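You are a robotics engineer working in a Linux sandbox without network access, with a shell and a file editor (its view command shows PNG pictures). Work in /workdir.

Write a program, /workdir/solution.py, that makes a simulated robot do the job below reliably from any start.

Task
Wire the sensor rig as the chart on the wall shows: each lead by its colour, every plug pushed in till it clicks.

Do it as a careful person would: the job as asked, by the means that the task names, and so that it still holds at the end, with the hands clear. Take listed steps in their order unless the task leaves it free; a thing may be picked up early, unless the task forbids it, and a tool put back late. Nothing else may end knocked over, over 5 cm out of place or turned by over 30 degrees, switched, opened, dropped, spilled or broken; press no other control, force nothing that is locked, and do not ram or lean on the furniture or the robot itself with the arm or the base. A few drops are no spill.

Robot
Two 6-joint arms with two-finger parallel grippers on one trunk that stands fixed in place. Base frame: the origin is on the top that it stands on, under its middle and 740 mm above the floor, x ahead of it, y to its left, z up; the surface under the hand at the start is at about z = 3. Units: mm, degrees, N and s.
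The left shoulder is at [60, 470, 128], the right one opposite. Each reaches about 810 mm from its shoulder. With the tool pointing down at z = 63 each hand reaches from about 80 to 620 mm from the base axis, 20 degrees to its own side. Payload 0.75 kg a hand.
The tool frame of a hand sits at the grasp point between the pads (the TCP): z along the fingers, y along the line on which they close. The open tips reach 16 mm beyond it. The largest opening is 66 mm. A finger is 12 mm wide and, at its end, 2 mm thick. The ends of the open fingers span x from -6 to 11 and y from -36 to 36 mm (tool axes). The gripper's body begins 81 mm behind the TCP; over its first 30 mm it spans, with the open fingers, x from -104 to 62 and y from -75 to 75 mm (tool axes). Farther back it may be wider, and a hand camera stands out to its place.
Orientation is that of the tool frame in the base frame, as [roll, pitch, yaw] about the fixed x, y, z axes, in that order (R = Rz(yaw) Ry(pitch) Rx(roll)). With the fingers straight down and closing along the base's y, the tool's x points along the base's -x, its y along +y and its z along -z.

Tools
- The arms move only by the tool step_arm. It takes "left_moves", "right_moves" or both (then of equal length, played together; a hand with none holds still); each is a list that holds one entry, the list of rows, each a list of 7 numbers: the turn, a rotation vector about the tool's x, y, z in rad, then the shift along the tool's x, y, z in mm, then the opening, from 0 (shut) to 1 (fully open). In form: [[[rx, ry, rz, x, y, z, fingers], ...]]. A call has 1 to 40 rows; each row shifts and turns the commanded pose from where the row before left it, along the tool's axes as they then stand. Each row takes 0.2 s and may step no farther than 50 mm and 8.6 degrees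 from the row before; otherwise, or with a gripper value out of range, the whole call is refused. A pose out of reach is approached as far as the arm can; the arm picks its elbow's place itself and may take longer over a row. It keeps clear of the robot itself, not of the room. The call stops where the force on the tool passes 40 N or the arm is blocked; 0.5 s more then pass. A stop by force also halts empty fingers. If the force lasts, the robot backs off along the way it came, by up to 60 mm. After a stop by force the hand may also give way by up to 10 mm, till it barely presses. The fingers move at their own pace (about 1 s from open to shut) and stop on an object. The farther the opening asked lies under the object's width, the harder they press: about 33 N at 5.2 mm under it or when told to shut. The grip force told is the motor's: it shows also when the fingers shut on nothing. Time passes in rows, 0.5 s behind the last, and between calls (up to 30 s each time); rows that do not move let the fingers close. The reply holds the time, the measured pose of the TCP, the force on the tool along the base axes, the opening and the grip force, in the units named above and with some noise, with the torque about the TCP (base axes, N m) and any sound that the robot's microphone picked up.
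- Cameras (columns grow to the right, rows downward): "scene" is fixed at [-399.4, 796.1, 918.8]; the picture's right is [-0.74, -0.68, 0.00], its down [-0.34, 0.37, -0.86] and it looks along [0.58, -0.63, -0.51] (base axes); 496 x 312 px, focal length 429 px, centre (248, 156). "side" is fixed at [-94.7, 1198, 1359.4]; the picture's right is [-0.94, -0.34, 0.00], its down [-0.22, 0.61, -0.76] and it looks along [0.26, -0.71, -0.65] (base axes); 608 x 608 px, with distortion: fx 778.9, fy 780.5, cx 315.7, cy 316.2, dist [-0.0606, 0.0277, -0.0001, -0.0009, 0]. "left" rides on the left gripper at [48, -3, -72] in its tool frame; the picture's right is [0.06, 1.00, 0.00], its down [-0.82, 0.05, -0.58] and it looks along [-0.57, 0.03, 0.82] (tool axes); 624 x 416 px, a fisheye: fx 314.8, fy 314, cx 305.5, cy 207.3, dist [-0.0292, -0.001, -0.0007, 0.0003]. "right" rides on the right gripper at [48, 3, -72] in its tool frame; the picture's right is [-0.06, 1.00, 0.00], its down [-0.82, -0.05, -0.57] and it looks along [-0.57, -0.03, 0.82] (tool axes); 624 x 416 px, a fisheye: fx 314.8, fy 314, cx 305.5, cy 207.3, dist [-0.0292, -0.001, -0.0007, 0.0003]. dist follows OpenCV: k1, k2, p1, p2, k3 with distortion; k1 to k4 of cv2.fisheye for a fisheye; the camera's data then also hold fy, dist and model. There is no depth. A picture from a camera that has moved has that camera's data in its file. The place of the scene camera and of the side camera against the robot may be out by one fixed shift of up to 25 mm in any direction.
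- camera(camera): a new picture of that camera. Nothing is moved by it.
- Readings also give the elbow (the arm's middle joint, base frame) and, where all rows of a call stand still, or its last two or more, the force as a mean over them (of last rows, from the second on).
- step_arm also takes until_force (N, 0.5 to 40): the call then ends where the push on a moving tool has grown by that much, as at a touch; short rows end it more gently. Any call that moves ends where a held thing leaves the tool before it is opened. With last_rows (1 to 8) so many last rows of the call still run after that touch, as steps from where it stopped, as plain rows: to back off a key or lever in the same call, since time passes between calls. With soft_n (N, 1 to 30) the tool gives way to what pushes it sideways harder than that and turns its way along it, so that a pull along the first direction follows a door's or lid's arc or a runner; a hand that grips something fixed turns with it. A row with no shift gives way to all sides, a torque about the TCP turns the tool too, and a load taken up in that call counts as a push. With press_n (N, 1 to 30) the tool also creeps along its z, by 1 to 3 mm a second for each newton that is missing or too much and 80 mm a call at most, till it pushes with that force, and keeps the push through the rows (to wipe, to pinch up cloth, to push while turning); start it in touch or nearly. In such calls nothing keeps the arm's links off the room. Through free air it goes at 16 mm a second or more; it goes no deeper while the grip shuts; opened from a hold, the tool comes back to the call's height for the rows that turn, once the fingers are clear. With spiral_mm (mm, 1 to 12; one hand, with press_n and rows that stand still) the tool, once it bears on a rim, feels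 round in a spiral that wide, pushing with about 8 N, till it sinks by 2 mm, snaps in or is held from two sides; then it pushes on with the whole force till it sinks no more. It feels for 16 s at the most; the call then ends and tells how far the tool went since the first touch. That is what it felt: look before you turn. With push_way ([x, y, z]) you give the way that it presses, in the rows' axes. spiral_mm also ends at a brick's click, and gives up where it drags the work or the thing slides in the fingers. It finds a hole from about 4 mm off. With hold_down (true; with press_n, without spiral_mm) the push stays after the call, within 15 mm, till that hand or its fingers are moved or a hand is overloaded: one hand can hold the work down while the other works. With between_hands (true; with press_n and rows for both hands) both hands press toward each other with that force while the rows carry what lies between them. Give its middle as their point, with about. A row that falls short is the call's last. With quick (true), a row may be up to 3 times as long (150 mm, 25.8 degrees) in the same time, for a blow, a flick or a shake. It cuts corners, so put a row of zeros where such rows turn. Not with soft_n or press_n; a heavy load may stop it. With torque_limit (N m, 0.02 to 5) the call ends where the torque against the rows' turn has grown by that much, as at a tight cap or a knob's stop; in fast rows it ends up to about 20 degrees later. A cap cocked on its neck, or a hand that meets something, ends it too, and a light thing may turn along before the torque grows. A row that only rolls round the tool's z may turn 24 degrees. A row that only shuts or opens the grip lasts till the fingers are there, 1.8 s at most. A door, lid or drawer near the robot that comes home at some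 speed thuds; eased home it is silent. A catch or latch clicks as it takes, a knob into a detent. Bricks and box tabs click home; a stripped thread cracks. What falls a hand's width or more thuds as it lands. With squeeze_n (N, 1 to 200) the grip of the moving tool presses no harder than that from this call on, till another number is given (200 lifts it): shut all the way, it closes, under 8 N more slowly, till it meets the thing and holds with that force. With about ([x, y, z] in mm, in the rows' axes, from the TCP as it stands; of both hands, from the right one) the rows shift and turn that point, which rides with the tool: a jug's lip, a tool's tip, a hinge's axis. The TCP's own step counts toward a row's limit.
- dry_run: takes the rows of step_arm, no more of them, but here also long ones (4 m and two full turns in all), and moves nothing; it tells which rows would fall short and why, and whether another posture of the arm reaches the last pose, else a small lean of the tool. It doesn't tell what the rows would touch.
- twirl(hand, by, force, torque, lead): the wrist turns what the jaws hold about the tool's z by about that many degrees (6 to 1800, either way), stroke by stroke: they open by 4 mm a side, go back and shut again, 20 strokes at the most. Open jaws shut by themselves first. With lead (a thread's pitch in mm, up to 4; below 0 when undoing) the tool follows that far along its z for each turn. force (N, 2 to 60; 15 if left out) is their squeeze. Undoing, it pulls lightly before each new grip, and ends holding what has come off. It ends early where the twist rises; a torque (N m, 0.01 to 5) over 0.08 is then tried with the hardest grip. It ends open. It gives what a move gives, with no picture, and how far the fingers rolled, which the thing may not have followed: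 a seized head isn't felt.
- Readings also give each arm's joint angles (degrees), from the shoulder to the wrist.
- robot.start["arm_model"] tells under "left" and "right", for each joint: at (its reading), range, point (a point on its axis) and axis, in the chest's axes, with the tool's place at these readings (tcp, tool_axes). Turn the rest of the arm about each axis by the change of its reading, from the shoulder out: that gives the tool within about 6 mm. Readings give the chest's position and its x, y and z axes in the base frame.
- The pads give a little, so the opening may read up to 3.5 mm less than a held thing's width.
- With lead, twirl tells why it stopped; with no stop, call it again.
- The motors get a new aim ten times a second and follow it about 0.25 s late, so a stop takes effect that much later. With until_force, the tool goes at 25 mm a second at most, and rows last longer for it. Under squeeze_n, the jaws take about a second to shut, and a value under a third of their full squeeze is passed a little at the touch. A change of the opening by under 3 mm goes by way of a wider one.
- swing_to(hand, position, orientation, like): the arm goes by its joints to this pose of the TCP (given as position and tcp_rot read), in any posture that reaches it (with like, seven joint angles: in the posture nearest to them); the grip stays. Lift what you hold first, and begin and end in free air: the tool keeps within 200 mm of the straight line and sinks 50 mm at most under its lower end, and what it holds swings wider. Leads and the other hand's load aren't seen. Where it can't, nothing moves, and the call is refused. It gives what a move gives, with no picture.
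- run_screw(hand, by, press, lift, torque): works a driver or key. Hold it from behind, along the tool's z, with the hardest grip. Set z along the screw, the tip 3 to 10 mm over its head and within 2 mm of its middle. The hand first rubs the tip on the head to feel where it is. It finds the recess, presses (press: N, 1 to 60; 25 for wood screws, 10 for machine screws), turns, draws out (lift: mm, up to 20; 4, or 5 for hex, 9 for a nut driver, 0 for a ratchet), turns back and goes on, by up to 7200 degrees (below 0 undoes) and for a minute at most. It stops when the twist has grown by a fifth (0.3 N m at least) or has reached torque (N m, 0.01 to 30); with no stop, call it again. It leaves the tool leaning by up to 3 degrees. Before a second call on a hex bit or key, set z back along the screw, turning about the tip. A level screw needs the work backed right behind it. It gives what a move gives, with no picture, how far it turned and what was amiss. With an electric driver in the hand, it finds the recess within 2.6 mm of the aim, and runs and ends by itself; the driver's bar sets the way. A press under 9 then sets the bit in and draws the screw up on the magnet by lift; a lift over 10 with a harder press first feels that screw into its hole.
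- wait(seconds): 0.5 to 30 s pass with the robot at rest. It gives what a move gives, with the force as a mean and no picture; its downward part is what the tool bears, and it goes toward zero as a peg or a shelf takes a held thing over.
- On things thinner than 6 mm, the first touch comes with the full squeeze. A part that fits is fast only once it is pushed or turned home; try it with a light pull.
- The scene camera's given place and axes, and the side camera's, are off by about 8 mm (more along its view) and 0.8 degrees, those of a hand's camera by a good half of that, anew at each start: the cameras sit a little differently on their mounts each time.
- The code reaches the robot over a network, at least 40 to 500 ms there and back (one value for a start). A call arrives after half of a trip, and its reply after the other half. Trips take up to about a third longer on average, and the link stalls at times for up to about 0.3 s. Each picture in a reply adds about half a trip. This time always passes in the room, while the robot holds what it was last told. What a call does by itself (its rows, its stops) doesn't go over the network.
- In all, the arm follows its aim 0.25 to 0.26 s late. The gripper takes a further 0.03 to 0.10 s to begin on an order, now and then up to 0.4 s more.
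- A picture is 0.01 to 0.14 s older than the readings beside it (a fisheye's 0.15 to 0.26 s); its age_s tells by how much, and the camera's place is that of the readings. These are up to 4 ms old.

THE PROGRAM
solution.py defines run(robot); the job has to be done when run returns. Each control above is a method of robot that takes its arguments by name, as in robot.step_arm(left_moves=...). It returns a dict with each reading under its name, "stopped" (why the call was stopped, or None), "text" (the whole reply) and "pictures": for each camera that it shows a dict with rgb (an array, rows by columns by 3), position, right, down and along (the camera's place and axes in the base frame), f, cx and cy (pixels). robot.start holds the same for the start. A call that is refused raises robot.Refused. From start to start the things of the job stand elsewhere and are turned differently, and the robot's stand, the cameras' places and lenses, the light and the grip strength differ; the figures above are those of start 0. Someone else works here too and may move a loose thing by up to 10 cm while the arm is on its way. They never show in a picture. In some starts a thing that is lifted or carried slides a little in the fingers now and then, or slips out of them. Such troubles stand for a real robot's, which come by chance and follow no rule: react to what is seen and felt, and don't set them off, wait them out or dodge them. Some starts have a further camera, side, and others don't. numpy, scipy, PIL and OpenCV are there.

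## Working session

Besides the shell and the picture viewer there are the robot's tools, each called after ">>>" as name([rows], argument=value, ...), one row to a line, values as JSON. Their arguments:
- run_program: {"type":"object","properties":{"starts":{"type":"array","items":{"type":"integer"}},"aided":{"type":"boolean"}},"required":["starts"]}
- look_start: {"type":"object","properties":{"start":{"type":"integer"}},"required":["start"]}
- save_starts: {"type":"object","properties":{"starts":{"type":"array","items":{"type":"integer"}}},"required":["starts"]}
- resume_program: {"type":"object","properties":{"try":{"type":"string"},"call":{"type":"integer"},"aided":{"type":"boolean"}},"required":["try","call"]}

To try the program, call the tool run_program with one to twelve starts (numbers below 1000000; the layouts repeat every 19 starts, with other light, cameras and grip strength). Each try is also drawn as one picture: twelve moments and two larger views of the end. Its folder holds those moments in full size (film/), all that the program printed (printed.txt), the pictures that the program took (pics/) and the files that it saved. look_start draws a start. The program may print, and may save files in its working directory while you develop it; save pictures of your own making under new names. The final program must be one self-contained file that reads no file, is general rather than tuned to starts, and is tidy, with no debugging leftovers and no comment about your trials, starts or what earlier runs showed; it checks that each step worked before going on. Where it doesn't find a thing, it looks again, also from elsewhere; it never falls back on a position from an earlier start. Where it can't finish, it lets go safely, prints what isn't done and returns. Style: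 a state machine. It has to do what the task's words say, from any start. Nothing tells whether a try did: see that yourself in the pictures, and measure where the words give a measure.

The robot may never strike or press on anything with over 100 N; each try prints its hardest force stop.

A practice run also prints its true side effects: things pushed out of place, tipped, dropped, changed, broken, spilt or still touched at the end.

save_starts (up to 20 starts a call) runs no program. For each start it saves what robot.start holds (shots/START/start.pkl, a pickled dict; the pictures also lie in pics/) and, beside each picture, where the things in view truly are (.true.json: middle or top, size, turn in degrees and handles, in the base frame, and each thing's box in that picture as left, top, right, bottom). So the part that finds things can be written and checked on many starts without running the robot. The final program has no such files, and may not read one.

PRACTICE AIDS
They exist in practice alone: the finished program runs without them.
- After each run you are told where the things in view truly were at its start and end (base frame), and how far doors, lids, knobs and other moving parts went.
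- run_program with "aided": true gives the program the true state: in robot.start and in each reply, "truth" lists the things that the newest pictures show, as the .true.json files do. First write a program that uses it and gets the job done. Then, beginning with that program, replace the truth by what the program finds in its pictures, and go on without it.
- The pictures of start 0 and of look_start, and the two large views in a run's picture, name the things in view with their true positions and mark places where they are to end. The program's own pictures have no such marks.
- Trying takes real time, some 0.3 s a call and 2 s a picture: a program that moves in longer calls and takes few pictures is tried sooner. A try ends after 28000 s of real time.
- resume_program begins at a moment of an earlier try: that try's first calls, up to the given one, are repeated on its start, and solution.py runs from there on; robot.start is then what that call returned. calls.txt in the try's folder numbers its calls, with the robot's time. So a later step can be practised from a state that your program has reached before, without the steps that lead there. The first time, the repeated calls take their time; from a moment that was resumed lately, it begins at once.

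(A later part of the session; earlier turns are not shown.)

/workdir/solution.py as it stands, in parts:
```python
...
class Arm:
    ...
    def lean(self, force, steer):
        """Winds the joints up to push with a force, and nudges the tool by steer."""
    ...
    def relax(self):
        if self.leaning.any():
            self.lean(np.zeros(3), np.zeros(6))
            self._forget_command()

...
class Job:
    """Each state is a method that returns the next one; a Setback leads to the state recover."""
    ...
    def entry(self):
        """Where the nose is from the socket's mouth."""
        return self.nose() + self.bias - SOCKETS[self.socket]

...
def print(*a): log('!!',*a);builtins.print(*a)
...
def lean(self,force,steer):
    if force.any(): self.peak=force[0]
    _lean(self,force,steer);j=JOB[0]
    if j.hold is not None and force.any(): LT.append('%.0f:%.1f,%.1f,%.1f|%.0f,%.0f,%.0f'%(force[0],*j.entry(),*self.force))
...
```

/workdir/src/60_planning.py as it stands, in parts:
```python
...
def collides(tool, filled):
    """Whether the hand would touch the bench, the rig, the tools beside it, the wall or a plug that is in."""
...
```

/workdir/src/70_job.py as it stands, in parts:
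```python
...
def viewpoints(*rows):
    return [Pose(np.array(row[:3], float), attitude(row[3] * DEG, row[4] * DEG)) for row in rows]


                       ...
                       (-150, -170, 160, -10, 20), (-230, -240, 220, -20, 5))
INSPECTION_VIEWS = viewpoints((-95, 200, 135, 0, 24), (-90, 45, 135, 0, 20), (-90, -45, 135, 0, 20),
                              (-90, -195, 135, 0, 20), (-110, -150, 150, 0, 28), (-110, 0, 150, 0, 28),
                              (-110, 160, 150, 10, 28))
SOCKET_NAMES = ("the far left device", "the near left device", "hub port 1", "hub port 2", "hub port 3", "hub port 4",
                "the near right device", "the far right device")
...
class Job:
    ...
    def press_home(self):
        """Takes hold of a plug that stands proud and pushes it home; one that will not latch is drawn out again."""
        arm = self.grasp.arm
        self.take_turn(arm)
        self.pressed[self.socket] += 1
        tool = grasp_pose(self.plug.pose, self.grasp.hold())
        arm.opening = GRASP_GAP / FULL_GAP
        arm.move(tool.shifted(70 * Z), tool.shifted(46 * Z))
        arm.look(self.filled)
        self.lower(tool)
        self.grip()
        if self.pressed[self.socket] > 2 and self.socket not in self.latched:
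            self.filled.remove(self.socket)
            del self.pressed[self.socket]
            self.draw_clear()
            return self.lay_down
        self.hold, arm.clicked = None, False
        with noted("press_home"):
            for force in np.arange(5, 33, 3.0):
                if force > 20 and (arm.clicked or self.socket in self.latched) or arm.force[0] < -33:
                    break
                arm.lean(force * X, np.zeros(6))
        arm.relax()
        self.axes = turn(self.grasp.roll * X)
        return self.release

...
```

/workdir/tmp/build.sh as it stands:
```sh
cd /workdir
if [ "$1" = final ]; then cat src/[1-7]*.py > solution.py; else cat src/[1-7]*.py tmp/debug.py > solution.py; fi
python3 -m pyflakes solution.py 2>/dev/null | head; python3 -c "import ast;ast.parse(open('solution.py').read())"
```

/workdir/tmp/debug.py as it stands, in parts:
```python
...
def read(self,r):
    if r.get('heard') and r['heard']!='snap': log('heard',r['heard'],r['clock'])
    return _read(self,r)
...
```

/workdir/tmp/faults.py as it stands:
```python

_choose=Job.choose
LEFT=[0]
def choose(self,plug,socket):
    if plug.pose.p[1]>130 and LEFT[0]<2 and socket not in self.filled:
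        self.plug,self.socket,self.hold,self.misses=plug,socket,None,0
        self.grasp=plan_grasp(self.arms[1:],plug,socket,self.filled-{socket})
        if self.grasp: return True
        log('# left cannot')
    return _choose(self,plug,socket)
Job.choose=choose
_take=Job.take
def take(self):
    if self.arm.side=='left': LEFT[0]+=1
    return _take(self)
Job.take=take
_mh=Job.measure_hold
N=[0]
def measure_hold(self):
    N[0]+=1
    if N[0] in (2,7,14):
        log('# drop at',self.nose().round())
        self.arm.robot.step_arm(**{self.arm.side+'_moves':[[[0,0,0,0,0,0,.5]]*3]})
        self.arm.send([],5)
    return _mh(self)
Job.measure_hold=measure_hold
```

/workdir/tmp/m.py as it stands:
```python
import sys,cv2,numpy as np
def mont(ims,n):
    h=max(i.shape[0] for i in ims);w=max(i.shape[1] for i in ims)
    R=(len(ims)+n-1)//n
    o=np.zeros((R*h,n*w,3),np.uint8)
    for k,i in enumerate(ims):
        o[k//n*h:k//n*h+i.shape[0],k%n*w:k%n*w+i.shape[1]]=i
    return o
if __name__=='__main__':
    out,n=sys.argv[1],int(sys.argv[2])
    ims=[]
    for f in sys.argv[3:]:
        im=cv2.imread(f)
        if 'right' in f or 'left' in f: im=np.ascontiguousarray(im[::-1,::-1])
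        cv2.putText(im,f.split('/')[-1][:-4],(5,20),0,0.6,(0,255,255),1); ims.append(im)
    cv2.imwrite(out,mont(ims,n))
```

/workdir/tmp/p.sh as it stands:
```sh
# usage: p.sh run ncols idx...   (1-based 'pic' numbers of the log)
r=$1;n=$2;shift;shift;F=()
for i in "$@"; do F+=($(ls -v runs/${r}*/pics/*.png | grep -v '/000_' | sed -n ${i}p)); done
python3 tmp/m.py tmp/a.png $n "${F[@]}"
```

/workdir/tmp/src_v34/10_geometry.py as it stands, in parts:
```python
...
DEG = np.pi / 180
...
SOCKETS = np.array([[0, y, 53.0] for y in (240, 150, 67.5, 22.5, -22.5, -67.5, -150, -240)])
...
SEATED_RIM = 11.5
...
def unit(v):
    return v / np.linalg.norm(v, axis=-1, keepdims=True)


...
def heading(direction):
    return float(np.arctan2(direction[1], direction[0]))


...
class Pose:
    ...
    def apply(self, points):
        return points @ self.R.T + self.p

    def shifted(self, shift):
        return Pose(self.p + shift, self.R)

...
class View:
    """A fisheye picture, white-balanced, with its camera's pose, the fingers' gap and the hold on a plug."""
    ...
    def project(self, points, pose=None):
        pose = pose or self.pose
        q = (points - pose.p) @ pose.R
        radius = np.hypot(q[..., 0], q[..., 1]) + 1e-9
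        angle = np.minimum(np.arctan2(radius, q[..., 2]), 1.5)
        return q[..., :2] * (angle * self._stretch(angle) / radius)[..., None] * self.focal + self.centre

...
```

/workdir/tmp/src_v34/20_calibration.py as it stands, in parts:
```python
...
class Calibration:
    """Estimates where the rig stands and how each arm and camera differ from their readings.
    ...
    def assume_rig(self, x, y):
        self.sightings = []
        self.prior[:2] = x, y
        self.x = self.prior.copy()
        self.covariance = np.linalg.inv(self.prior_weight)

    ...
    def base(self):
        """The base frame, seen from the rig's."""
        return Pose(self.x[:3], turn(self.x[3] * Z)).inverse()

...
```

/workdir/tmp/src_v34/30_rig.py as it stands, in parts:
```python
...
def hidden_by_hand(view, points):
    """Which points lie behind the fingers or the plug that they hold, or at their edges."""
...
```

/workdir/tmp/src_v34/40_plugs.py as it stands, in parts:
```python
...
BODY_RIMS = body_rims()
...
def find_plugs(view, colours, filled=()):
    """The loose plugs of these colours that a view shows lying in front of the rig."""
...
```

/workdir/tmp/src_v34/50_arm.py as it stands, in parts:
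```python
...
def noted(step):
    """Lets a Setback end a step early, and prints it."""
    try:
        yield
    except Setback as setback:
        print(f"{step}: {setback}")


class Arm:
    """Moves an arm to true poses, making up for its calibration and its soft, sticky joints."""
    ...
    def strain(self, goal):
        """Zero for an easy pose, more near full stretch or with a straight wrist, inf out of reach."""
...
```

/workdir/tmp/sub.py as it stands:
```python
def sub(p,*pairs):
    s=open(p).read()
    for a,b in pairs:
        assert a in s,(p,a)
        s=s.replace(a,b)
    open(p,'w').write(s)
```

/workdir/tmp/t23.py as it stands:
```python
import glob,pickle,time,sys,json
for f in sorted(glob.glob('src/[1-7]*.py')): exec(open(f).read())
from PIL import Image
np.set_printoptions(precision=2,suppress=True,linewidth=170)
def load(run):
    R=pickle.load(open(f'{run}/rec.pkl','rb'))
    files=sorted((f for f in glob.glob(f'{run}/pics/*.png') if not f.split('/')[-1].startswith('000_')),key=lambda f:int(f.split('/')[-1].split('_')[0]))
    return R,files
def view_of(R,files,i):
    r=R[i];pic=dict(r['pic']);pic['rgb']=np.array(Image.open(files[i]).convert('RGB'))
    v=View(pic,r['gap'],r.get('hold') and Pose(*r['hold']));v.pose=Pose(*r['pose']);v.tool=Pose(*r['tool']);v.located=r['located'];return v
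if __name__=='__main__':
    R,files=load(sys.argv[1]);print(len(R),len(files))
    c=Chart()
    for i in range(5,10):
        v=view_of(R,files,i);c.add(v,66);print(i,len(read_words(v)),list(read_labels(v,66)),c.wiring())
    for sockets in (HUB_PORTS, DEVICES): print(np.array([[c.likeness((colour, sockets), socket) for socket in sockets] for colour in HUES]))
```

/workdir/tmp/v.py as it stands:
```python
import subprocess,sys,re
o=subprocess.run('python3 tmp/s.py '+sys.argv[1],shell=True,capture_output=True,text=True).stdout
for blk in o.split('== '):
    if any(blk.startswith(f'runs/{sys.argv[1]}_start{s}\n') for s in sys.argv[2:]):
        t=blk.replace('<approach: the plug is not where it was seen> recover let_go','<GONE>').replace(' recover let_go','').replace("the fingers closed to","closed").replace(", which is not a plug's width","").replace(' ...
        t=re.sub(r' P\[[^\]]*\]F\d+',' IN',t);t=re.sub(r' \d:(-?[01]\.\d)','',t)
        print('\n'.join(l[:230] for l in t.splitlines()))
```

```bash
cd /workdir && grep -n "heard" runs/036_start57018/log.txt; sed -n 28,122p runs/036_start57018/log.txt | grep -v trace | grep -v "injected" | cut -c1-130 | grep -n "survey\|lay_down\|take" ; bash tmp/p.sh 036_start57018 2 93 98 99 104
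```

```text
2:261s pic42 take gap 12.9 hold [-11.2  -0.1  21.6]
5:304s pic47 survey blue [-90.9 158.   10.5] h21 -> 2 right p32 r0 b0 c0.0
7:320s pic50 take gap 14.4 hold [-10.2  -0.3  20.5]
11:361s pic55 survey blue [-122.2  240.    10.4] h34 -> 1 right p32 r0 b0 c0.0
13:378s pic58 take gap 13.0 hold [-13.4  -0.4  21.5]
16:412s pic60 survey yellow [-54.9 111.6  10.5] h3 -> 0 right p37 r0 b0 c2.4
18:431s pic63 take gap 13.9 hold [-11.3  -0.2  21.8]
30:520s pic70 lay_down 
32:526s pic71 survey yellow [-22.9  23.4  10.6] h-26 -> 3 right p37 r0 b0 c0.8
35:543s pic74 take gap 13.0 hold [-9.2 -0.1 20. ]
38:576s pic76 survey yellow [-84.3 186.5  10.2] h7 -> 0 right p42 r0 b0 c6.1
40:601s pic79 take gap 13.0 hold [-10.1   0.   24.3]
54:704s pic87 lay_down 
56:710s pic88 survey yellow [-44.3  71.3  10.3] h-28 -> 0 right p37 r0 b0 c10.4
59:741s pic91 take gap 13.0 hold [-13.5   0.1  28.3]
63:766s pic92 survey 
```

View /workdir/tmp/a.png

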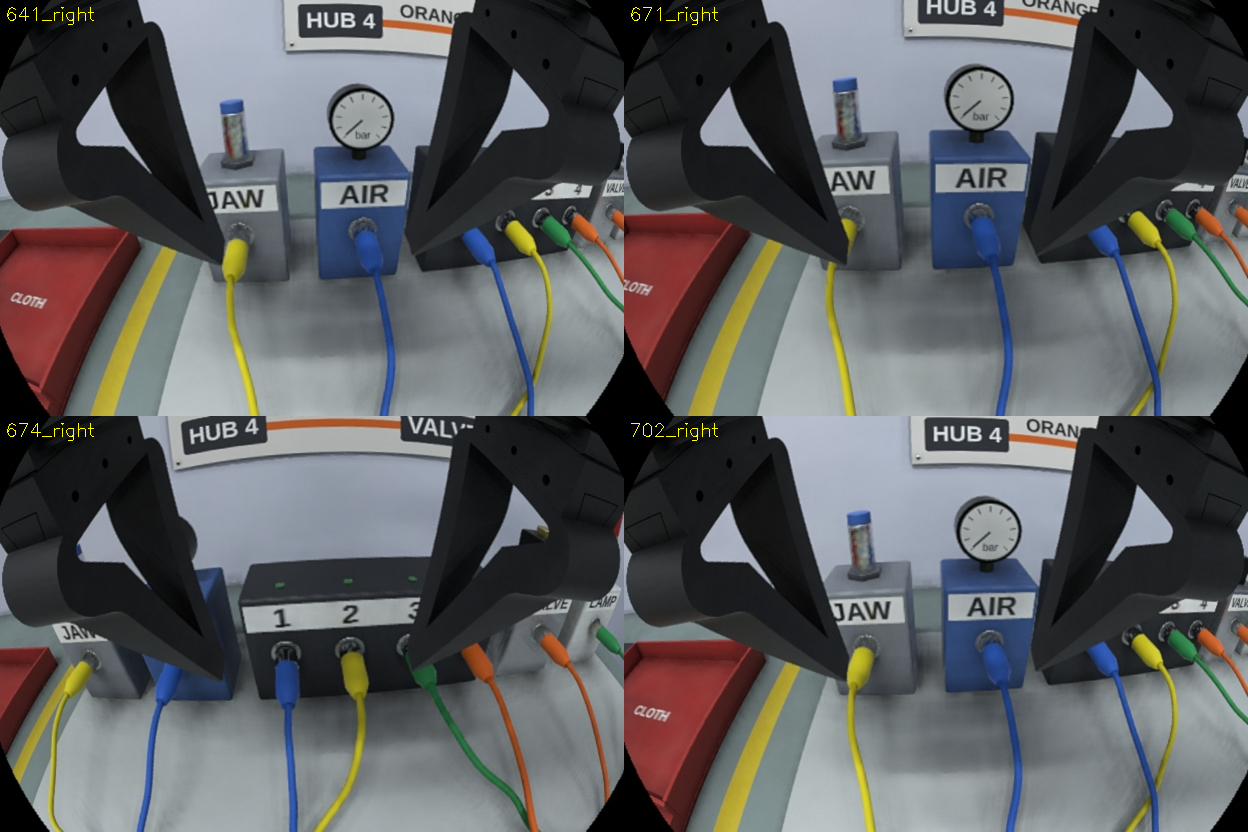

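```bash
cd /workdir && sed -n 33,41p runs/036_start57018/log.txt | cut -c1-330; head -3 runs/036_start57018/calls.txt | cut -c1-300; grep -c . runs/036_start57018/calls.txt; grep -i "snap\|pop\|heard" runs/036_start57018/calls.txt | cut -c1-200 | head -20; ls runs/036_start57018; bash tmp/p.sh 036_start57018 3 52 55 60 71 76 88
```

```text
288s pic43 push entry [10.3  0.1  2.9] bias [-0.  -0.  -0.4] hold [-11.3  -0.1  21.8] pitch 33 roll 0 F 26
304s pic47 survey blue [-90.9 158.   10.5] h21 -> 2 right p32 r0 b0 c0.0
309s pic49 approach [-91.8 157.8  11.5] tilt -1 fit 0.94 risk 0.00
320s pic50 take gap 14.4 hold [-10.2  -0.3  20.5]
333s pic51 line_up entry [-2.8  0.9 -0. ] bias [ 0.  -0.1 -0.4] hold [-10.4  -0.3  20.7] pitch 33 roll 0 F 26
#trace -29,-0.8,-1.5 -25,0.6,-2.0 -19,0.4,0.7 -15,0.6,-0.8 -12,1.3,-0.5 -9,0.2,-0.9 -4,-0.1,0.1 -3,0.9,-0.0 -0,0.5,-0.3 1,0.5,-0.4
#trace lean 3:1.6,0.6,-0.3|-10,-4,1 6:3.4,0.8,-0.2|-11,-5,0 8:3.8,0.8,-0.3|-11,-3,-1 10:4.9,0.9,-0.4|-11,1,-0 13:5.3,0.9,-0.2|-17,-3,-2 16:5.7,0.9,0.0|-19,-3,-3 18:8.2,0.4,1.6|-16,-1,-3 20:9.8,0.4,2.8|-20,-2,-4 grip 29.8
346s pic51 push entry [ 9.6 -0.4  2.9] bias [ 0.  -0.1 -0.4] hold [-10.4  -0.3  20.7] pitch 33 roll 0 F 20
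# y<b
1 3.4 s step_arm
2 5.8 s step_arm
3 5.9 s camera
656
calls.txt
film
film.png
log.txt
pics
printed.txt
rec.pkl
solution.py
```

View /workdir/tmp/a.png

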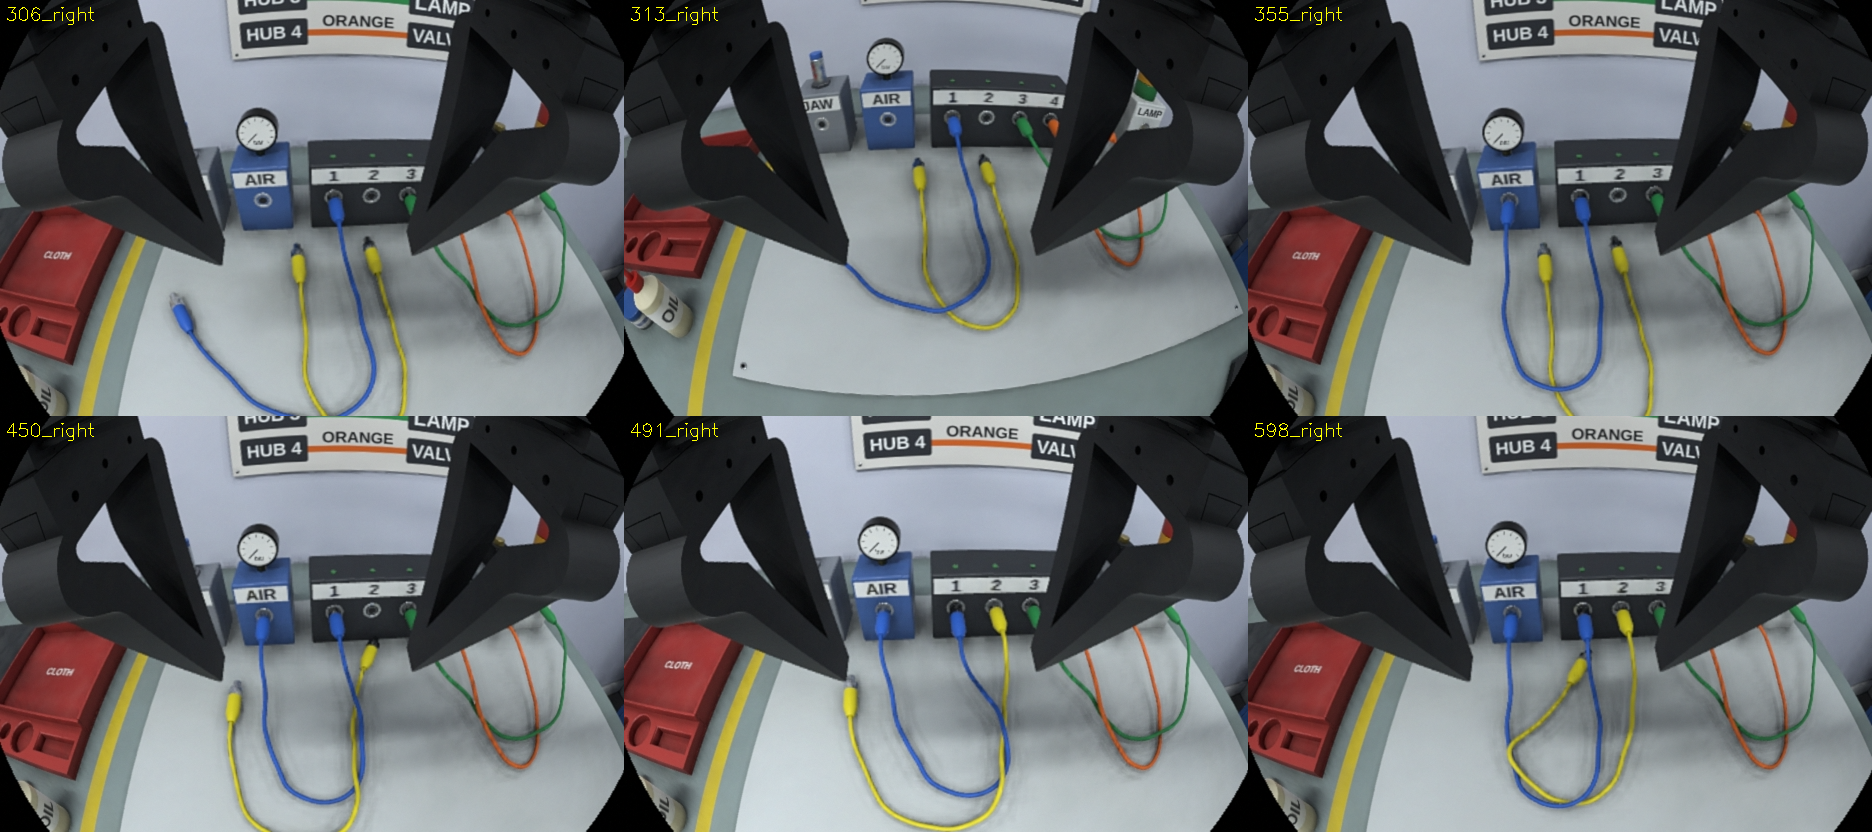

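```bash
cd /workdir && cat > tmp/exp_pull.py <<'E'

def release(self):
    arm=self.arm
    def series(forces,stop):
        o=[]
        for f in forces:
            arm.lean(f*X,np.zeros(6));o.append('%d:%.1f%s'%(f,self.entry()[0],arm.reply.get('heard') or ''))
            if stop(self.entry()[0]): break
        arm.relax();o.append('rest %.1f %s'%(self.entry()[0],arm.reply.get('heard') or ''))
        builtins.print(*o)
    d0=self.entry()[0];builtins.print('seated',round(d0,1))
    for out in (2,3.5,6):
        series(-np.arange(3,34,2.),lambda d:d<d0-out)
        series(np.arange(3,27,2.5),lambda d:False)
    return None
Job.release=release
E
bash tmp/build.sh && cat tmp/exp_pull.py >> solution.py
```

```text
(no output)
```

>>> run_program(starts=[57020])

```text
start 57020: the program ran to its end; ended at 182 s after 119 calls; force stops 0; side effects: rig blue lead b is still touched; picture: runs/037_start57020/film.png
truly, at the start (base frame, mm): yellow lead middle [214.0, -182.0, 6.0]; yellow plug middle [303.0, -99.0, 11.0], turned -62.0 degrees; yellow plug middle [343.0, -172.0, 11.0], turned -62.0 degrees; blue lead middle [221.0, -10.0, 6.0]; blue plug middle [340.0, 33.0, 11.0], turned -89.0 degrees; blue plug middle [341.0, -50.0, 11.0], turned -89.0 degrees; orange lead middle [291.0, -385.0, 6.0]; orange plug middle [415.0, -358.0, 11.0], turned -97.0 degrees; orange plug middle [404.0, -441.0, 11.0], turned -97.0 degrees; green lead middle [167.0, -285.0, 6.0]; green plug middle [272.0, -213.0, 11.0], turned -75.0 degrees; green plug middle [293.0, -294.0, 11.0], turned -75.0 degrees; small oiler middle [210.0, 180.0, 59.0], turned -90.0 degrees; marking blue tin middle [210.0, 255.0, 16.0], turned -90.0 degrees; red caddy middle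 [400.0, 290.0, 15.0], turned -90.0 degrees; orange oilstone middle [200.0, 338.0, 13.0], turned 0.0 degrees
truly, at the end (base frame, mm): yellow lead middle [214.0, -182.0, 6.0]; yellow plug middle [303.0, -99.0, 11.0], turned -62.0 degrees; yellow plug middle [343.0, -172.0, 11.0], turned -62.0 degrees; blue lead middle [299.0, -98.0, 19.0]; blue plug middle [342.0, 33.0, 10.0], turned -48.0 degrees; blue plug middle [451.0, -127.0, 51.0], turned -89.0 degrees; orange lead middle [291.0, -385.0, 6.0]; orange plug middle [415.0, -358.0, 11.0], turned -97.0 degrees; orange plug middle [404.0, -441.0, 11.0], turned -97.0 degrees; green lead middle [167.0, -285.0, 6.0]; green plug middle [272.0, -213.0, 11.0], turned -75.0 degrees; green plug middle [293.0, -294.0, 11.0], turned -75.0 degrees; black loupe middle [210.0, 410.0, 20.0], turned -90.0 degrees; orange oilstone middle [200.0, 338.0, 13.0], turned 0.0 degrees; red caddy middle [400.0, 290.0, 15.0], turned -90.0 degrees; marking blue tin middle [210.0, 255.0, 16.0], turned -90.0 degrees
seated 9.8
-3:9.8 -5:9.5 -7:9.2 -9:9.2 -11:9.0 -13:7.0 rest 6.9 
3:6.8 5:6.6 8:6.8 10:7.5 13:8.6 15:9.9 18:9.9 20:9.9 23:9.9 25:10.2 rest 10.4 
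-3:10.4 -5:10.4 -7:10.4 -9:10.2 -11:10.0 -13:6.7 -15:-23.0pop rest -0.9 
3:-0.8 5:-0.8 8:-0.7 10:-0.7 13:-0.8 15:-0.6 18:-0.5 20:1.5 23:3.9 25:7.8 rest 7.7 
-3:4.2 -5:-0.3 rest 5.9 
3:7.8 5:7.8 8:7.8 10:7.8 13:7.8 15:7.8 18:7.8 20:7.8 23:7.8 25:7.9 rest 8.0 
Not plugged in: the far left device, the near left device, hub port 1, hub port 2, hub port 3, hub port 4, the near right device, the far right device
```

```bash
cd /workdir && python3 - <<'E'
exec(open('tmp/sub.py').read())
sub('src/70_job.py',
('''INSPECTION_VIEWS = viewpoints((-95, 200, 135, 0, 24), (-90, 45, 135, 0, 20), (-90, -45, 135, 0, 20),
                              (-90, -195, 135, 0, 20), (-110, -150, 150, 0, 28), (-110, 0, 150, 0, 28),
                              (-110, 160, 150, 10, 28))
''','''INSPECTION_VIEWS = viewpoints((-95, 190, 135, 15, 24), (-90, 45, 135, 0, 20), (-90, -45, 135, 0, 20),
                              (-90, -195, 135, 0, 20), (-110, -150, 150, 0, 28), (-110, 0, 150, 0, 28),
                              (-100, 145, 140, 0, 26), (-100, 170, 140, 35, 30))
'''),
('''        self.hold, arm.clicked = None, False
        with noted("press_home"):
            for force in np.arange(5, 33, 3.0):
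                if force > 20 and (arm.clicked or self.socket in self.latched) or arm.force[0] < -33:
''','''        self.hold, arm.clicked = None, False
        enough = 19 + 3 * self.pressed[self.socket]
        with noted("press_home"):
            for force in np.arange(5, 33, 3.0):
                if force > enough and (arm.clicked or self.socket in self.latched) or arm.force[0] < -33:
'''))
E
cat > tmp/t46.py <<'E'
exec(open('tmp/t23.py').read().split("if __name__")[0])
s=pickle.load(open('shots/17/start.pkl','rb'))
class R: start=s
cal=Calibration(s)
arm=Arm(R,'right',cal)
v=View(s['pictures']['right'])
for rig in ((472,-204),(485,-192),(528,-200),(540,-190)):
  cal.assume_rig(*rig)
  for pose in viewpoints((-95,200,135,0,24),(-110,160,150,10,28),(-95,190,135,15,24),(-95,185,135,12,28),(-100,145,140,0,26),(-100,170,140,35,30)):
    inward = unit((cal.base.apply(arm.chain.points[0]) - pose.p) * (X + Y))
    p=next(pose.shifted(d*inward) for d in range(0,100,8) if arm.strain(pose.shifted(d*inward))<.7)
    v.tool=p;v.pose=p@cal.mounts['right']
    o=[]
    for k in (0,1):
        pts=Pose(SOCKETS[k]-SEATED_RIM*X,np.eye(3)).apply(BODY_RIMS)
        o.append((v.project(pts).mean(0).round().tolist(),round(hidden_by_hand(v,pts).mean(),2)))
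    print(rig,pose.p,p.p.round(),*o,collides(p,range(8)))
E
python3 tmp/t46.py | sed 's/np.float64//g'
```

```text
(472, -204) [-95. 200. 135.] [-95. 200. 135.] ([376.0, 139.0], (0.0)) ([228.0, 147.0], (0.0)) False
(472, -204) [-110.  160.  150.] [-110.  160.  150.] ([402.0, 136.0], (0.03)) ([273.0, 127.0], (0.0)) False
(472, -204) [-95. 190. 135.] [-95. 190. 135.] ([361.0, 151.0], (0.0)) ([215.0, 134.0], (0.05)) False
(472, -204) [-95. 185. 135.] [-95. 185. 135.] ([375.0, 137.0], (0.0)) ([227.0, 126.0], (0.0)) False
(472, -204) [-100.  145.  140.] [-100.  145.  140.] ([453.0, 132.0], (0.12)) ([318.0, 134.0], (0.0)) False
(472, -204) [-100.  170.  140.] [-100.  170.  140.] ([336.0, 147.0], (0.0)) ([209.0, 104.0], (0.0)) False
(485, -192) [-95. 200. 135.] [-95. 200. 135.] ([376.0, 139.0], (0.0)) ([228.0, 147.0], (0.0)) False
(485, -192) [-110.  160.  150.] [-110.  160.  150.] ([402.0, 136.0], (0.03)) ([273.0, 127.0], (0.0)) False
(485, -192) [-95. 190. 135.] [-95. 190. 135.] ([361.0, 151.0], (0.0)) ([215.0, 134.0], (0.05)) False
(485, -192) [-95. 185. 135.] [-95. 185. 135.] ([375.0, 137.0], (0.0)) ([227.0, 126.0], (0.0)) False
(485, -192) [-100.  145.  140.] [-100.  145.  140.] ([453.0, 132.0], (0.12)) ([318.0, 134.0], (0.0)) False
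(485, -192) [-100.  170.  140.] [-100.  170.  140.] ([336.0, 147.0], (0.0)) ([209.0, 104.0], (0.0)) False
(528, -200) [-95. 200. 135.] [-100.  194.  135.] ([385.0, 144.0], (0.0)) ([240.0, 152.0], (0.0)) False
(528, -200) [-110.  160.  150.] [-110.  160.  150.] ([402.0, 136.0], (0.03)) ([273.0, 127.0], (0.0)) False
(528, -200) [-95. 190. 135.] [-95. 190. 135.] ([361.0, 151.0], (0.0)) ([215.0, 134.0], (0.05)) False
(528, -200) [-95. 185. 135.] [-95. 185. 135.] ([375.0, 137.0], (0.0)) ([227.0, 126.0], (0.0)) False
(528, -200) [-100.  145.  140.] [-100.  145.  140.] ([453.0, 132.0], (0.12)) ([318.0, 134.0], (0.0)) False
(528, -200) [-100.  170.  140.] [-100.  170.  140.] ([336.0, 147.0], (0.0)) ([209.0, 104.0], (0.0)) False
(540, -190) [-95. 200. 135.] [-110.  181.  135.] ([401.0, 154.0], (0.06)) ([262.0, 160.0], (0.0)) False
(540, -190) [-110.  160.  150.] [-110.  160.  150.] ([402.0, 136.0], (0.03)) ([273.0, 127.0], (0.0)) False
(540, -190) [-95. 190. 135.] [-95. 190. 135.] ([361.0, 151.0], (0.0)) ([215.0, 134.0], (0.05)) False
(540, -190) [-95. 185. 135.] [-95. 185. 135.] ([375.0, 137.0], (0.0)) ([227.0, 126.0], (0.0)) False
(540, -190) [-100.  145.  140.] [-100.  145.  140.] ([453.0, 132.0], (0.12)) ([318.0, 134.0], (0.0)) False
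(540, -190) [-100.  170.  140.] [-100.  170.  140.] ([336.0, 147.0], (0.0)) ([209.0, 104.0], (0.0)) False
```

```bash
cd /workdir && sed -i 's/viewpoints((-95, 190, 135, 15, 24)/viewpoints((-95, 188, 135, 12, 24)/' src/70_job.py && sed -i 's/self.filled-{socket})/self.filled-{socket},[])/' tmp/faults.py && bash tmp/build.sh && cat tmp/faults.py >> solution.py; python3 -c "print([(n,n%19) for n in (57022,57023,57036)])"
```

```text
[(57022, 3), (57023, 4), (57036, 17)]
```

>>> run_program(starts=[57022,57023,57036])

```text
start 57022: the program ran to its end; ended at 1304 s after 965 calls; force stops 0; side effects: none; picture: runs/038_start57022/film.png
truly, at the start (base frame, mm): yellow lead middle [260.0, -75.0, 6.0]; yellow plug middle [385.0, -97.0, 11.0], turned -119.0 degrees; yellow plug middle [344.0, -170.0, 11.0], turned -119.0 degrees; blue lead middle [251.0, 29.0, 6.0]; blue plug middle [376.0, 46.0, 11.0], turned -101.0 degrees; blue plug middle [360.0, -36.0, 11.0], turned -101.0 degrees; orange lead middle [175.0, -320.0, 6.0]; orange plug middle [299.0, -299.0, 11.0], turned -99.0 degrees; orange plug middle [286.0, -381.0, 11.0], turned -99.0 degrees; green lead middle [298.0, -327.0, 8.0]; green plug middle [402.0, -269.0, 11.0], turned -71.0 degrees; green plug middle [428.0, -349.0, 11.0], turned -71.0 degrees; black loupe middle [210.0, 410.0, 20.0], turned -90.0 degrees; red caddy middle [400.0, 290.0, 15.0], turned -90.0 degrees; orange oilstone middle [200.0, 338.0, 13.0], turned 0.0 degrees; marking blue tin middle [210.0, 255.0, 16.0], turned -90.0 degrees
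truly, at the end (base frame, mm): yellow lead middle [355.0, -71.0, 33.0]; yellow plug middle [460.0, 40.0, 53.0], turned -89.0 degrees; yellow plug middle [461.0, -178.0, 53.0], turned -89.0 degrees; blue lead middle [345.0, -88.0, 32.0]; blue plug middle [461.0, -50.0, 53.0], turned -89.0 degrees; blue plug middle [461.0, -132.0, 53.0], turned -91.0 degrees; orange lead middle [344.0, -312.0, 28.0]; orange plug middle [461.0, -267.0, 54.0], turned -91.0 degrees; orange plug middle [459.0, -349.0, 52.0], turned -89.0 degrees; green lead middle [367.0, -334.0, 27.0]; green plug middle [448.0, -237.0, 11.0], turned -13.0 degrees; green plug middle [461.0, -439.0, 54.0], turned -92.0 degrees; black loupe middle [210.0, 410.0, 20.0], turned -90.0 degrees; orange oilstone middle [200.0, 338.0, 13.0], turned 0.0 degrees; red caddy middle [400.0, 290.0, 15.0], turned -90.0 degrees; marking blue tin middle [210.0, 255.0, 16.0], turned -90.0 degrees
line_up: the plug has left the fingers
push: stopped in row 4 (left hand): the arm was blocked; the commanded pose is now the measured one
take: the plug has left the fingers
take: the plug has left the fingers
pull_out: there is no room to take the plug or its lead
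pull_out: there is no room to take the plug or its lead
pull_out: there is no room to take the plug or its lead
pull_out: there is no room to take the plug or its lead
pull_out: there is no room to take the plug or its lead
pull_out: there is no room to take the plug or its lead
pull_out: there is no room to take the plug or its lead
pull_out: there is no room to take the plug or its lead
pull_out: there is no room to take the plug or its lead
pull_out: there is no room to take the plug or its lead
pull_out: there is no room to take the plug or its lead
pull_out: there is no room to take the plug or its lead
pull_out: there is no room to take the plug or its lead
pull_out: there is no room to take the plug or its lead
pull_out: there is no room to take the plug or its lead
pull_out: there is no room to take the plug or its lead
pull_out: there is no room to take the plug or its lead
pull_out: there is no room to take the plug or its lead
pull_out: there is no room to take the plug or its lead
pull_out: there is no room to take the plug or its lead
pull_out: there is no room to take the plug or its lead
pull_out: there is no room to take the plug or its lead
pull_out: there is no room to take the plug or its lead
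pull_out: there is no room to take the plug or its lead
pull_out: there is no room to take the plug or its lead
pull_out: there is no room to take the plug or its lead
pull_out: there is no room to take the plug or its lead
pull_out: there is no room to take the plug or its lead
pull_out: there is no room to take the plug or its lead
pull_out: there is no room to take the plug or its lead
pull_out: there is no room to take the plug or its lead
pull_out: there is no room to take the plug or its lead
pull_out: there is no room to take the plug or its lead
pull_out: there is no room to take the plug or its lead
pull_out: there is no room to take the plug or its lead
pull_out: there is no room to take the plug or its lead
pull_out: there is no room to take the plug or its lead
Not plugged in: hub port 3

start 57023: the program ran to its end; ended at 724 s after 538 calls; force stops 0; side effects: none; picture: runs/038_start57023/film.png
truly, at the start (base frame, mm): yellow lead middle [265.0, -129.0, 6.0]; yellow plug middle [383.0, -83.0, 11.0], turned -88.0 degrees; yellow plug middle [386.0, -167.0, 11.0], turned -88.0 degrees; blue lead middle [243.0, 8.0, 6.0]; blue plug middle [365.0, 43.0, 11.0], turned -93.0 degrees; blue plug middle [360.0, -41.0, 11.0], turned -93.0 degrees; orange lead middle [271.0, -353.0, 6.0]; orange plug middle [397.0, -366.0, 11.0], turned -115.0 degrees; orange plug middle [362.0, -442.0, 11.0], turned -115.0 degrees; green lead middle [214.0, -228.0, 6.0]; green plug middle [341.0, -228.0, 11.0], turned -110.0 degrees; green plug middle [313.0, -307.0, 11.0], turned -110.0 degrees; small oiler middle [210.0, 180.0, 59.0], turned -90.0 degrees; marking blue tin middle [210.0, 255.0, 16.0], turned -90.0 degrees; red caddy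 middle [400.0, 290.0, 15.0], turned -90.0 degrees; orange oilstone middle [200.0, 338.0, 13.0], turned 0.0 degrees
truly, at the end (base frame, mm): yellow lead middle [355.0, -70.0, 31.0]; yellow plug middle [461.0, 40.0, 52.0], turned -90.0 degrees; yellow plug middle [461.0, -178.0, 53.0], turned -89.0 degrees; blue lead middle [344.0, -86.0, 33.0]; blue plug middle [461.0, -49.0, 53.0], turned -92.0 degrees; blue plug middle [460.0, -131.0, 53.0], turned -91.0 degrees; orange lead middle [345.0, -308.0, 31.0]; orange plug middle [461.0, -267.0, 54.0], turned -90.0 degrees; orange plug middle [461.0, -350.0, 52.0], turned -89.0 degrees; green lead middle [355.0, -331.0, 34.0]; green plug middle [461.0, -223.0, 54.0], turned -89.0 degrees; green plug middle [461.0, -440.0, 54.0], turned -91.0 degrees; red caddy middle [400.0, 290.0, 15.0], turned -90.0 degrees; marking blue tin middle [210.0, 255.0, 16.0], turned -90.0 degrees; small oiler middle [210.0, 180.0, 59.0], turned -90.0 degrees
line_up: the plug has left the fingers
push: stopped in row 4 (left hand): the arm was blocked; the commanded pose is now the measured one
take: the plug has left the fingers
take: the plug has left the fingers
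The rig is wired as the chart shows.

start 57036: the program ran to its end; ended at 886 s after 601 calls; force stops 0; side effects: none; picture: runs/038_start57036/film.png
truly, at the start (base frame, mm): yellow lead middle [283.0, -77.0, 7.0]; yellow plug middle [412.0, -93.0, 11.0], turned -121.0 degrees; yellow plug middle [370.0, -163.0, 11.0], turned -119.0 degrees; blue lead middle [200.0, 21.0, 5.0]; blue plug middle [320.0, 61.0, 11.0], turned -91.0 degrees; blue plug middle [319.0, -23.0, 11.0], turned -91.0 degrees; orange lead middle [340.0, -364.0, 6.0]; orange plug middle [467.0, -375.0, 11.0], turned -114.0 degrees; orange plug middle [432.0, -451.0, 11.0], turned -114.0 degrees; green lead middle [326.0, -196.0, 6.0]; green plug middle [448.0, -228.0, 11.0], turned -124.0 degrees; green plug middle [401.0, -298.0, 11.0], turned -124.0 degrees; black loupe middle [260.0, 410.0, 20.0], turned -90.0 degrees; red caddy middle [450.0, 290.0, 15.0], turned -90.0 degrees; orange oilstone middle [250.0, 338.0, 13.0], turned 0.0 degrees; marking blue tin middle [260.0, 255.0, 16.0], turned -90.0 degrees
truly, at the end (base frame, mm): yellow lead middle [406.0, -74.0, 31.0]; yellow plug middle [511.0, 39.0, 53.0], turned -87.0 degrees; yellow plug middle [511.0, -178.0, 54.0], turned -90.0 degrees; blue lead middle [395.0, -90.0, 29.0]; blue plug middle [511.0, -50.0, 52.0], turned -90.0 degrees; blue plug middle [511.0, -133.0, 53.0], turned -89.0 degrees; orange lead middle [395.0, -312.0, 32.0]; orange plug middle [511.0, -268.0, 53.0], turned -90.0 degrees; orange plug middle [511.0, -350.0, 54.0], turned -90.0 degrees; green lead middle [404.0, -331.0, 33.0]; green plug middle [510.0, -223.0, 53.0], turned -89.0 degrees; green plug middle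 [510.0, -440.0, 54.0], turned -91.0 degrees; black loupe middle [260.0, 410.0, 20.0], turned -90.0 degrees; orange oilstone middle [250.0, 338.0, 13.0], turned 0.0 degrees; marking blue tin middle [260.0, 255.0, 16.0], turned -90.0 degrees; small oiler middle [260.0, 180.0, 59.0], turned -90.0 degrees
line_up: the plug has left the fingers
take: the plug has left the fingers
take: the plug has left the fingers
The rig is wired as the chart shows.
```

```bash
cd /workdir && python3 tmp/v.py 038 57022 | head -18 | cut -c1-260; grep -n "survey green" runs/038_start57022/log.txt | head -8 | cut -c1-140
```

```text
runs/038_start57022
 find_rig pic5 read_chart pic6 prepare_left_arm <# b<y g<o>
pic14 y(-129,27) h-29>3 r f0.94 g14.0 <# drop at [-25.  22.  51.]> L[-25.3, -1.2, -1.9] <line_up: the plug has left the fingers>
pic17 y(-130,28) h-29>3 r 1:None 0:None 2:None 4:None 3:None 4:None 3:None 5:None 7:None 6:None 5:None 7:None 6:None 2:None 4:None 3:None 5:None 2:None 1:None 0:None 1:None 0:None inspect <# g<o>
pic29 y(-56,31) h1>3 r f0.94 g13.6 IN <# g<o>
pic37 b(-112,163) h-11>2 l p37 r0 b0 c11.8 f0.94 g14.0 <push: stopped in row 4 (left hand): the arm was blocked; the commanded> IN <# g<o y<b>
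pic45 b(-96,247) h25>1 l c9.1 f0.93 <# drop at [-78. 257.  79.]> g0.0 <take: the plug has left the fingers>
pic47 b(-96,247) h25>1 l c9.1 1:None 0:None 4:None 4:None 5:None 7:None 6:None 5:None 7:None 6:None 4:None 5:None 1:None 0:None 1:None 0:None inspect <# g<o y<b>
pic59 b(-102,274) h55>1 r f0.94 g13.1 IN <# g<o>
pic67 y(-84,106) h-12>0 r c1.0 f0.94 g13.0 IN <# g<o>
pic75 o(-172,-100) h-9>5 r f0.90 risk0.12 g13.6 IN <# g<o>
pic83 o(-187,-204) h-57>6 r f0.94 <# drop at [-177. -223.   78.]> g0.1 <take: the plug has left the fingers>
pic85 o(-188,-204) h-57>6 r 4:None 4:None 7:None 6:None 7:None 6:None 4:None 1:2.0 0:None inspect <# g<o>
pic97 o(-190,-222) h-73>6 r f0.96 g13.0 IN
pic103 g(-7,-196) h-18>7 r p42 r0 b0 c2.7 f0.81 <# back 0 aside 0 gap 26 err [-2.7 -0.8 -0.8]> g13.0 IN
pic109 g(-29,-32) h0>4 n no grasp <# pull none> pull_out <pull_out: no room>
pic115 g(-29,-32) h0>4 n no grasp <# pull none> pull_out <pull_out: no room>
pic121 g(-28,-32) h0>4 n no grasp <# pull none> pull_out <pull_out: no room>
150:604s pic103 survey green [  -6.8 -196.4    9.9] h-18 -> 7 right p42 r0 b0 c2.7
158:665s pic109 survey green [-28.8 -32.1  10.2] h0 -> 4 none no grasp
164:682s pic115 survey green [-28.6 -31.9  10.2] h0 -> 4 none no grasp
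170:699s pic121 survey green [-28.1 -32.   10.2] h0 -> 4 none no grasp
176:716s pic127 survey green [-28.5 -32.1  10.2] h0 -> 4 none no grasp
182:733s pic133 survey green [-28.5 -32.   10.2] h0 -> 4 none no grasp
188:751s pic139 survey green [-28.3 -32.   10.3] h0 -> 4 none no grasp
194:768s pic145 survey green [-28.6 -32.1  10.2] h0 -> 4 none no grasp
```

```bash
cd /workdir && bash tmp/p.sh 038_start57022 3 98 105 107 108 110 111
```

```text
(no output)
```

View /workdir/tmp/a.png

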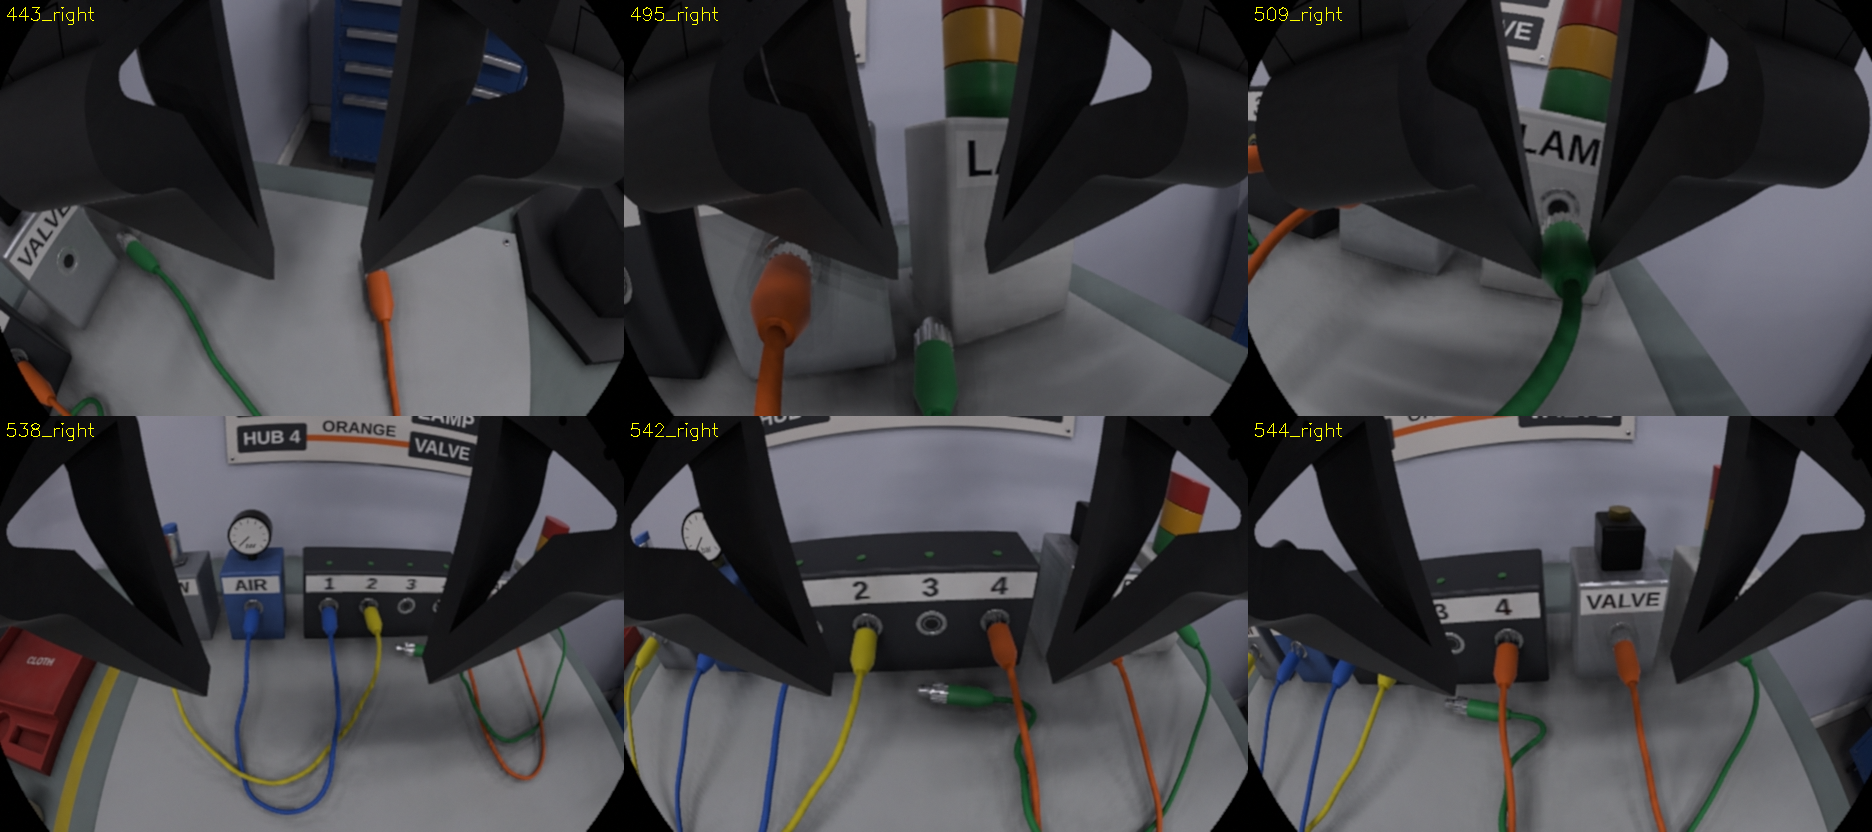

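```bash
cd /workdir && python3 - <<'E'
exec(open('tmp/t23.py').read().split("if __name__")[0])
R,files=load('runs/038_start57022')
for i,r in enumerate(R[:110]):
    if np.linalg.norm(r['tool'][0]-(-215,-95,215))<25:
        print(i+1,[(p.pose.p.round()[:2].tolist(),round(heading(p.pose.R[:,0])/DEG)) for p in find_plugs(view_of(R,files,i),['green'],r['filled'])])
E
```

```text
12 [([-70.0, -67.0], 18), ([-44.0, -147.0], 19)]
27 [([-70.0, -67.0], 18), ([-43.0, -148.0], 18)]
35 [([-70.0, -67.0], 18), ([-43.0, -148.0], 18)]
43 [([-71.0, -67.0], 19), ([-44.0, -147.0], 19)]
57 [([-71.0, -67.0], 19), ([-44.0, -147.0], 19)]
65 [([-70.0, -67.0], 18), ([-43.0, -148.0], 18)]
73 [([-70.0, -67.0], 18), ([-43.0, -148.0], 18)]
81 [([-13.0, -23.0], 70), ([-7.0, -197.0], -19)]
95 [([-13.0, -23.0], 71), ([-7.0, -196.0], -19)]
103 [([-14.0, -24.0], 70), ([-7.0, -196.0], -18)]
109 [([-29.0, -32.0], 77)]
```

```bash
cd /workdir && bash tmp/p.sh 038_start57022 3 73 76 77 78 79 81
```

```text
(no output)
```

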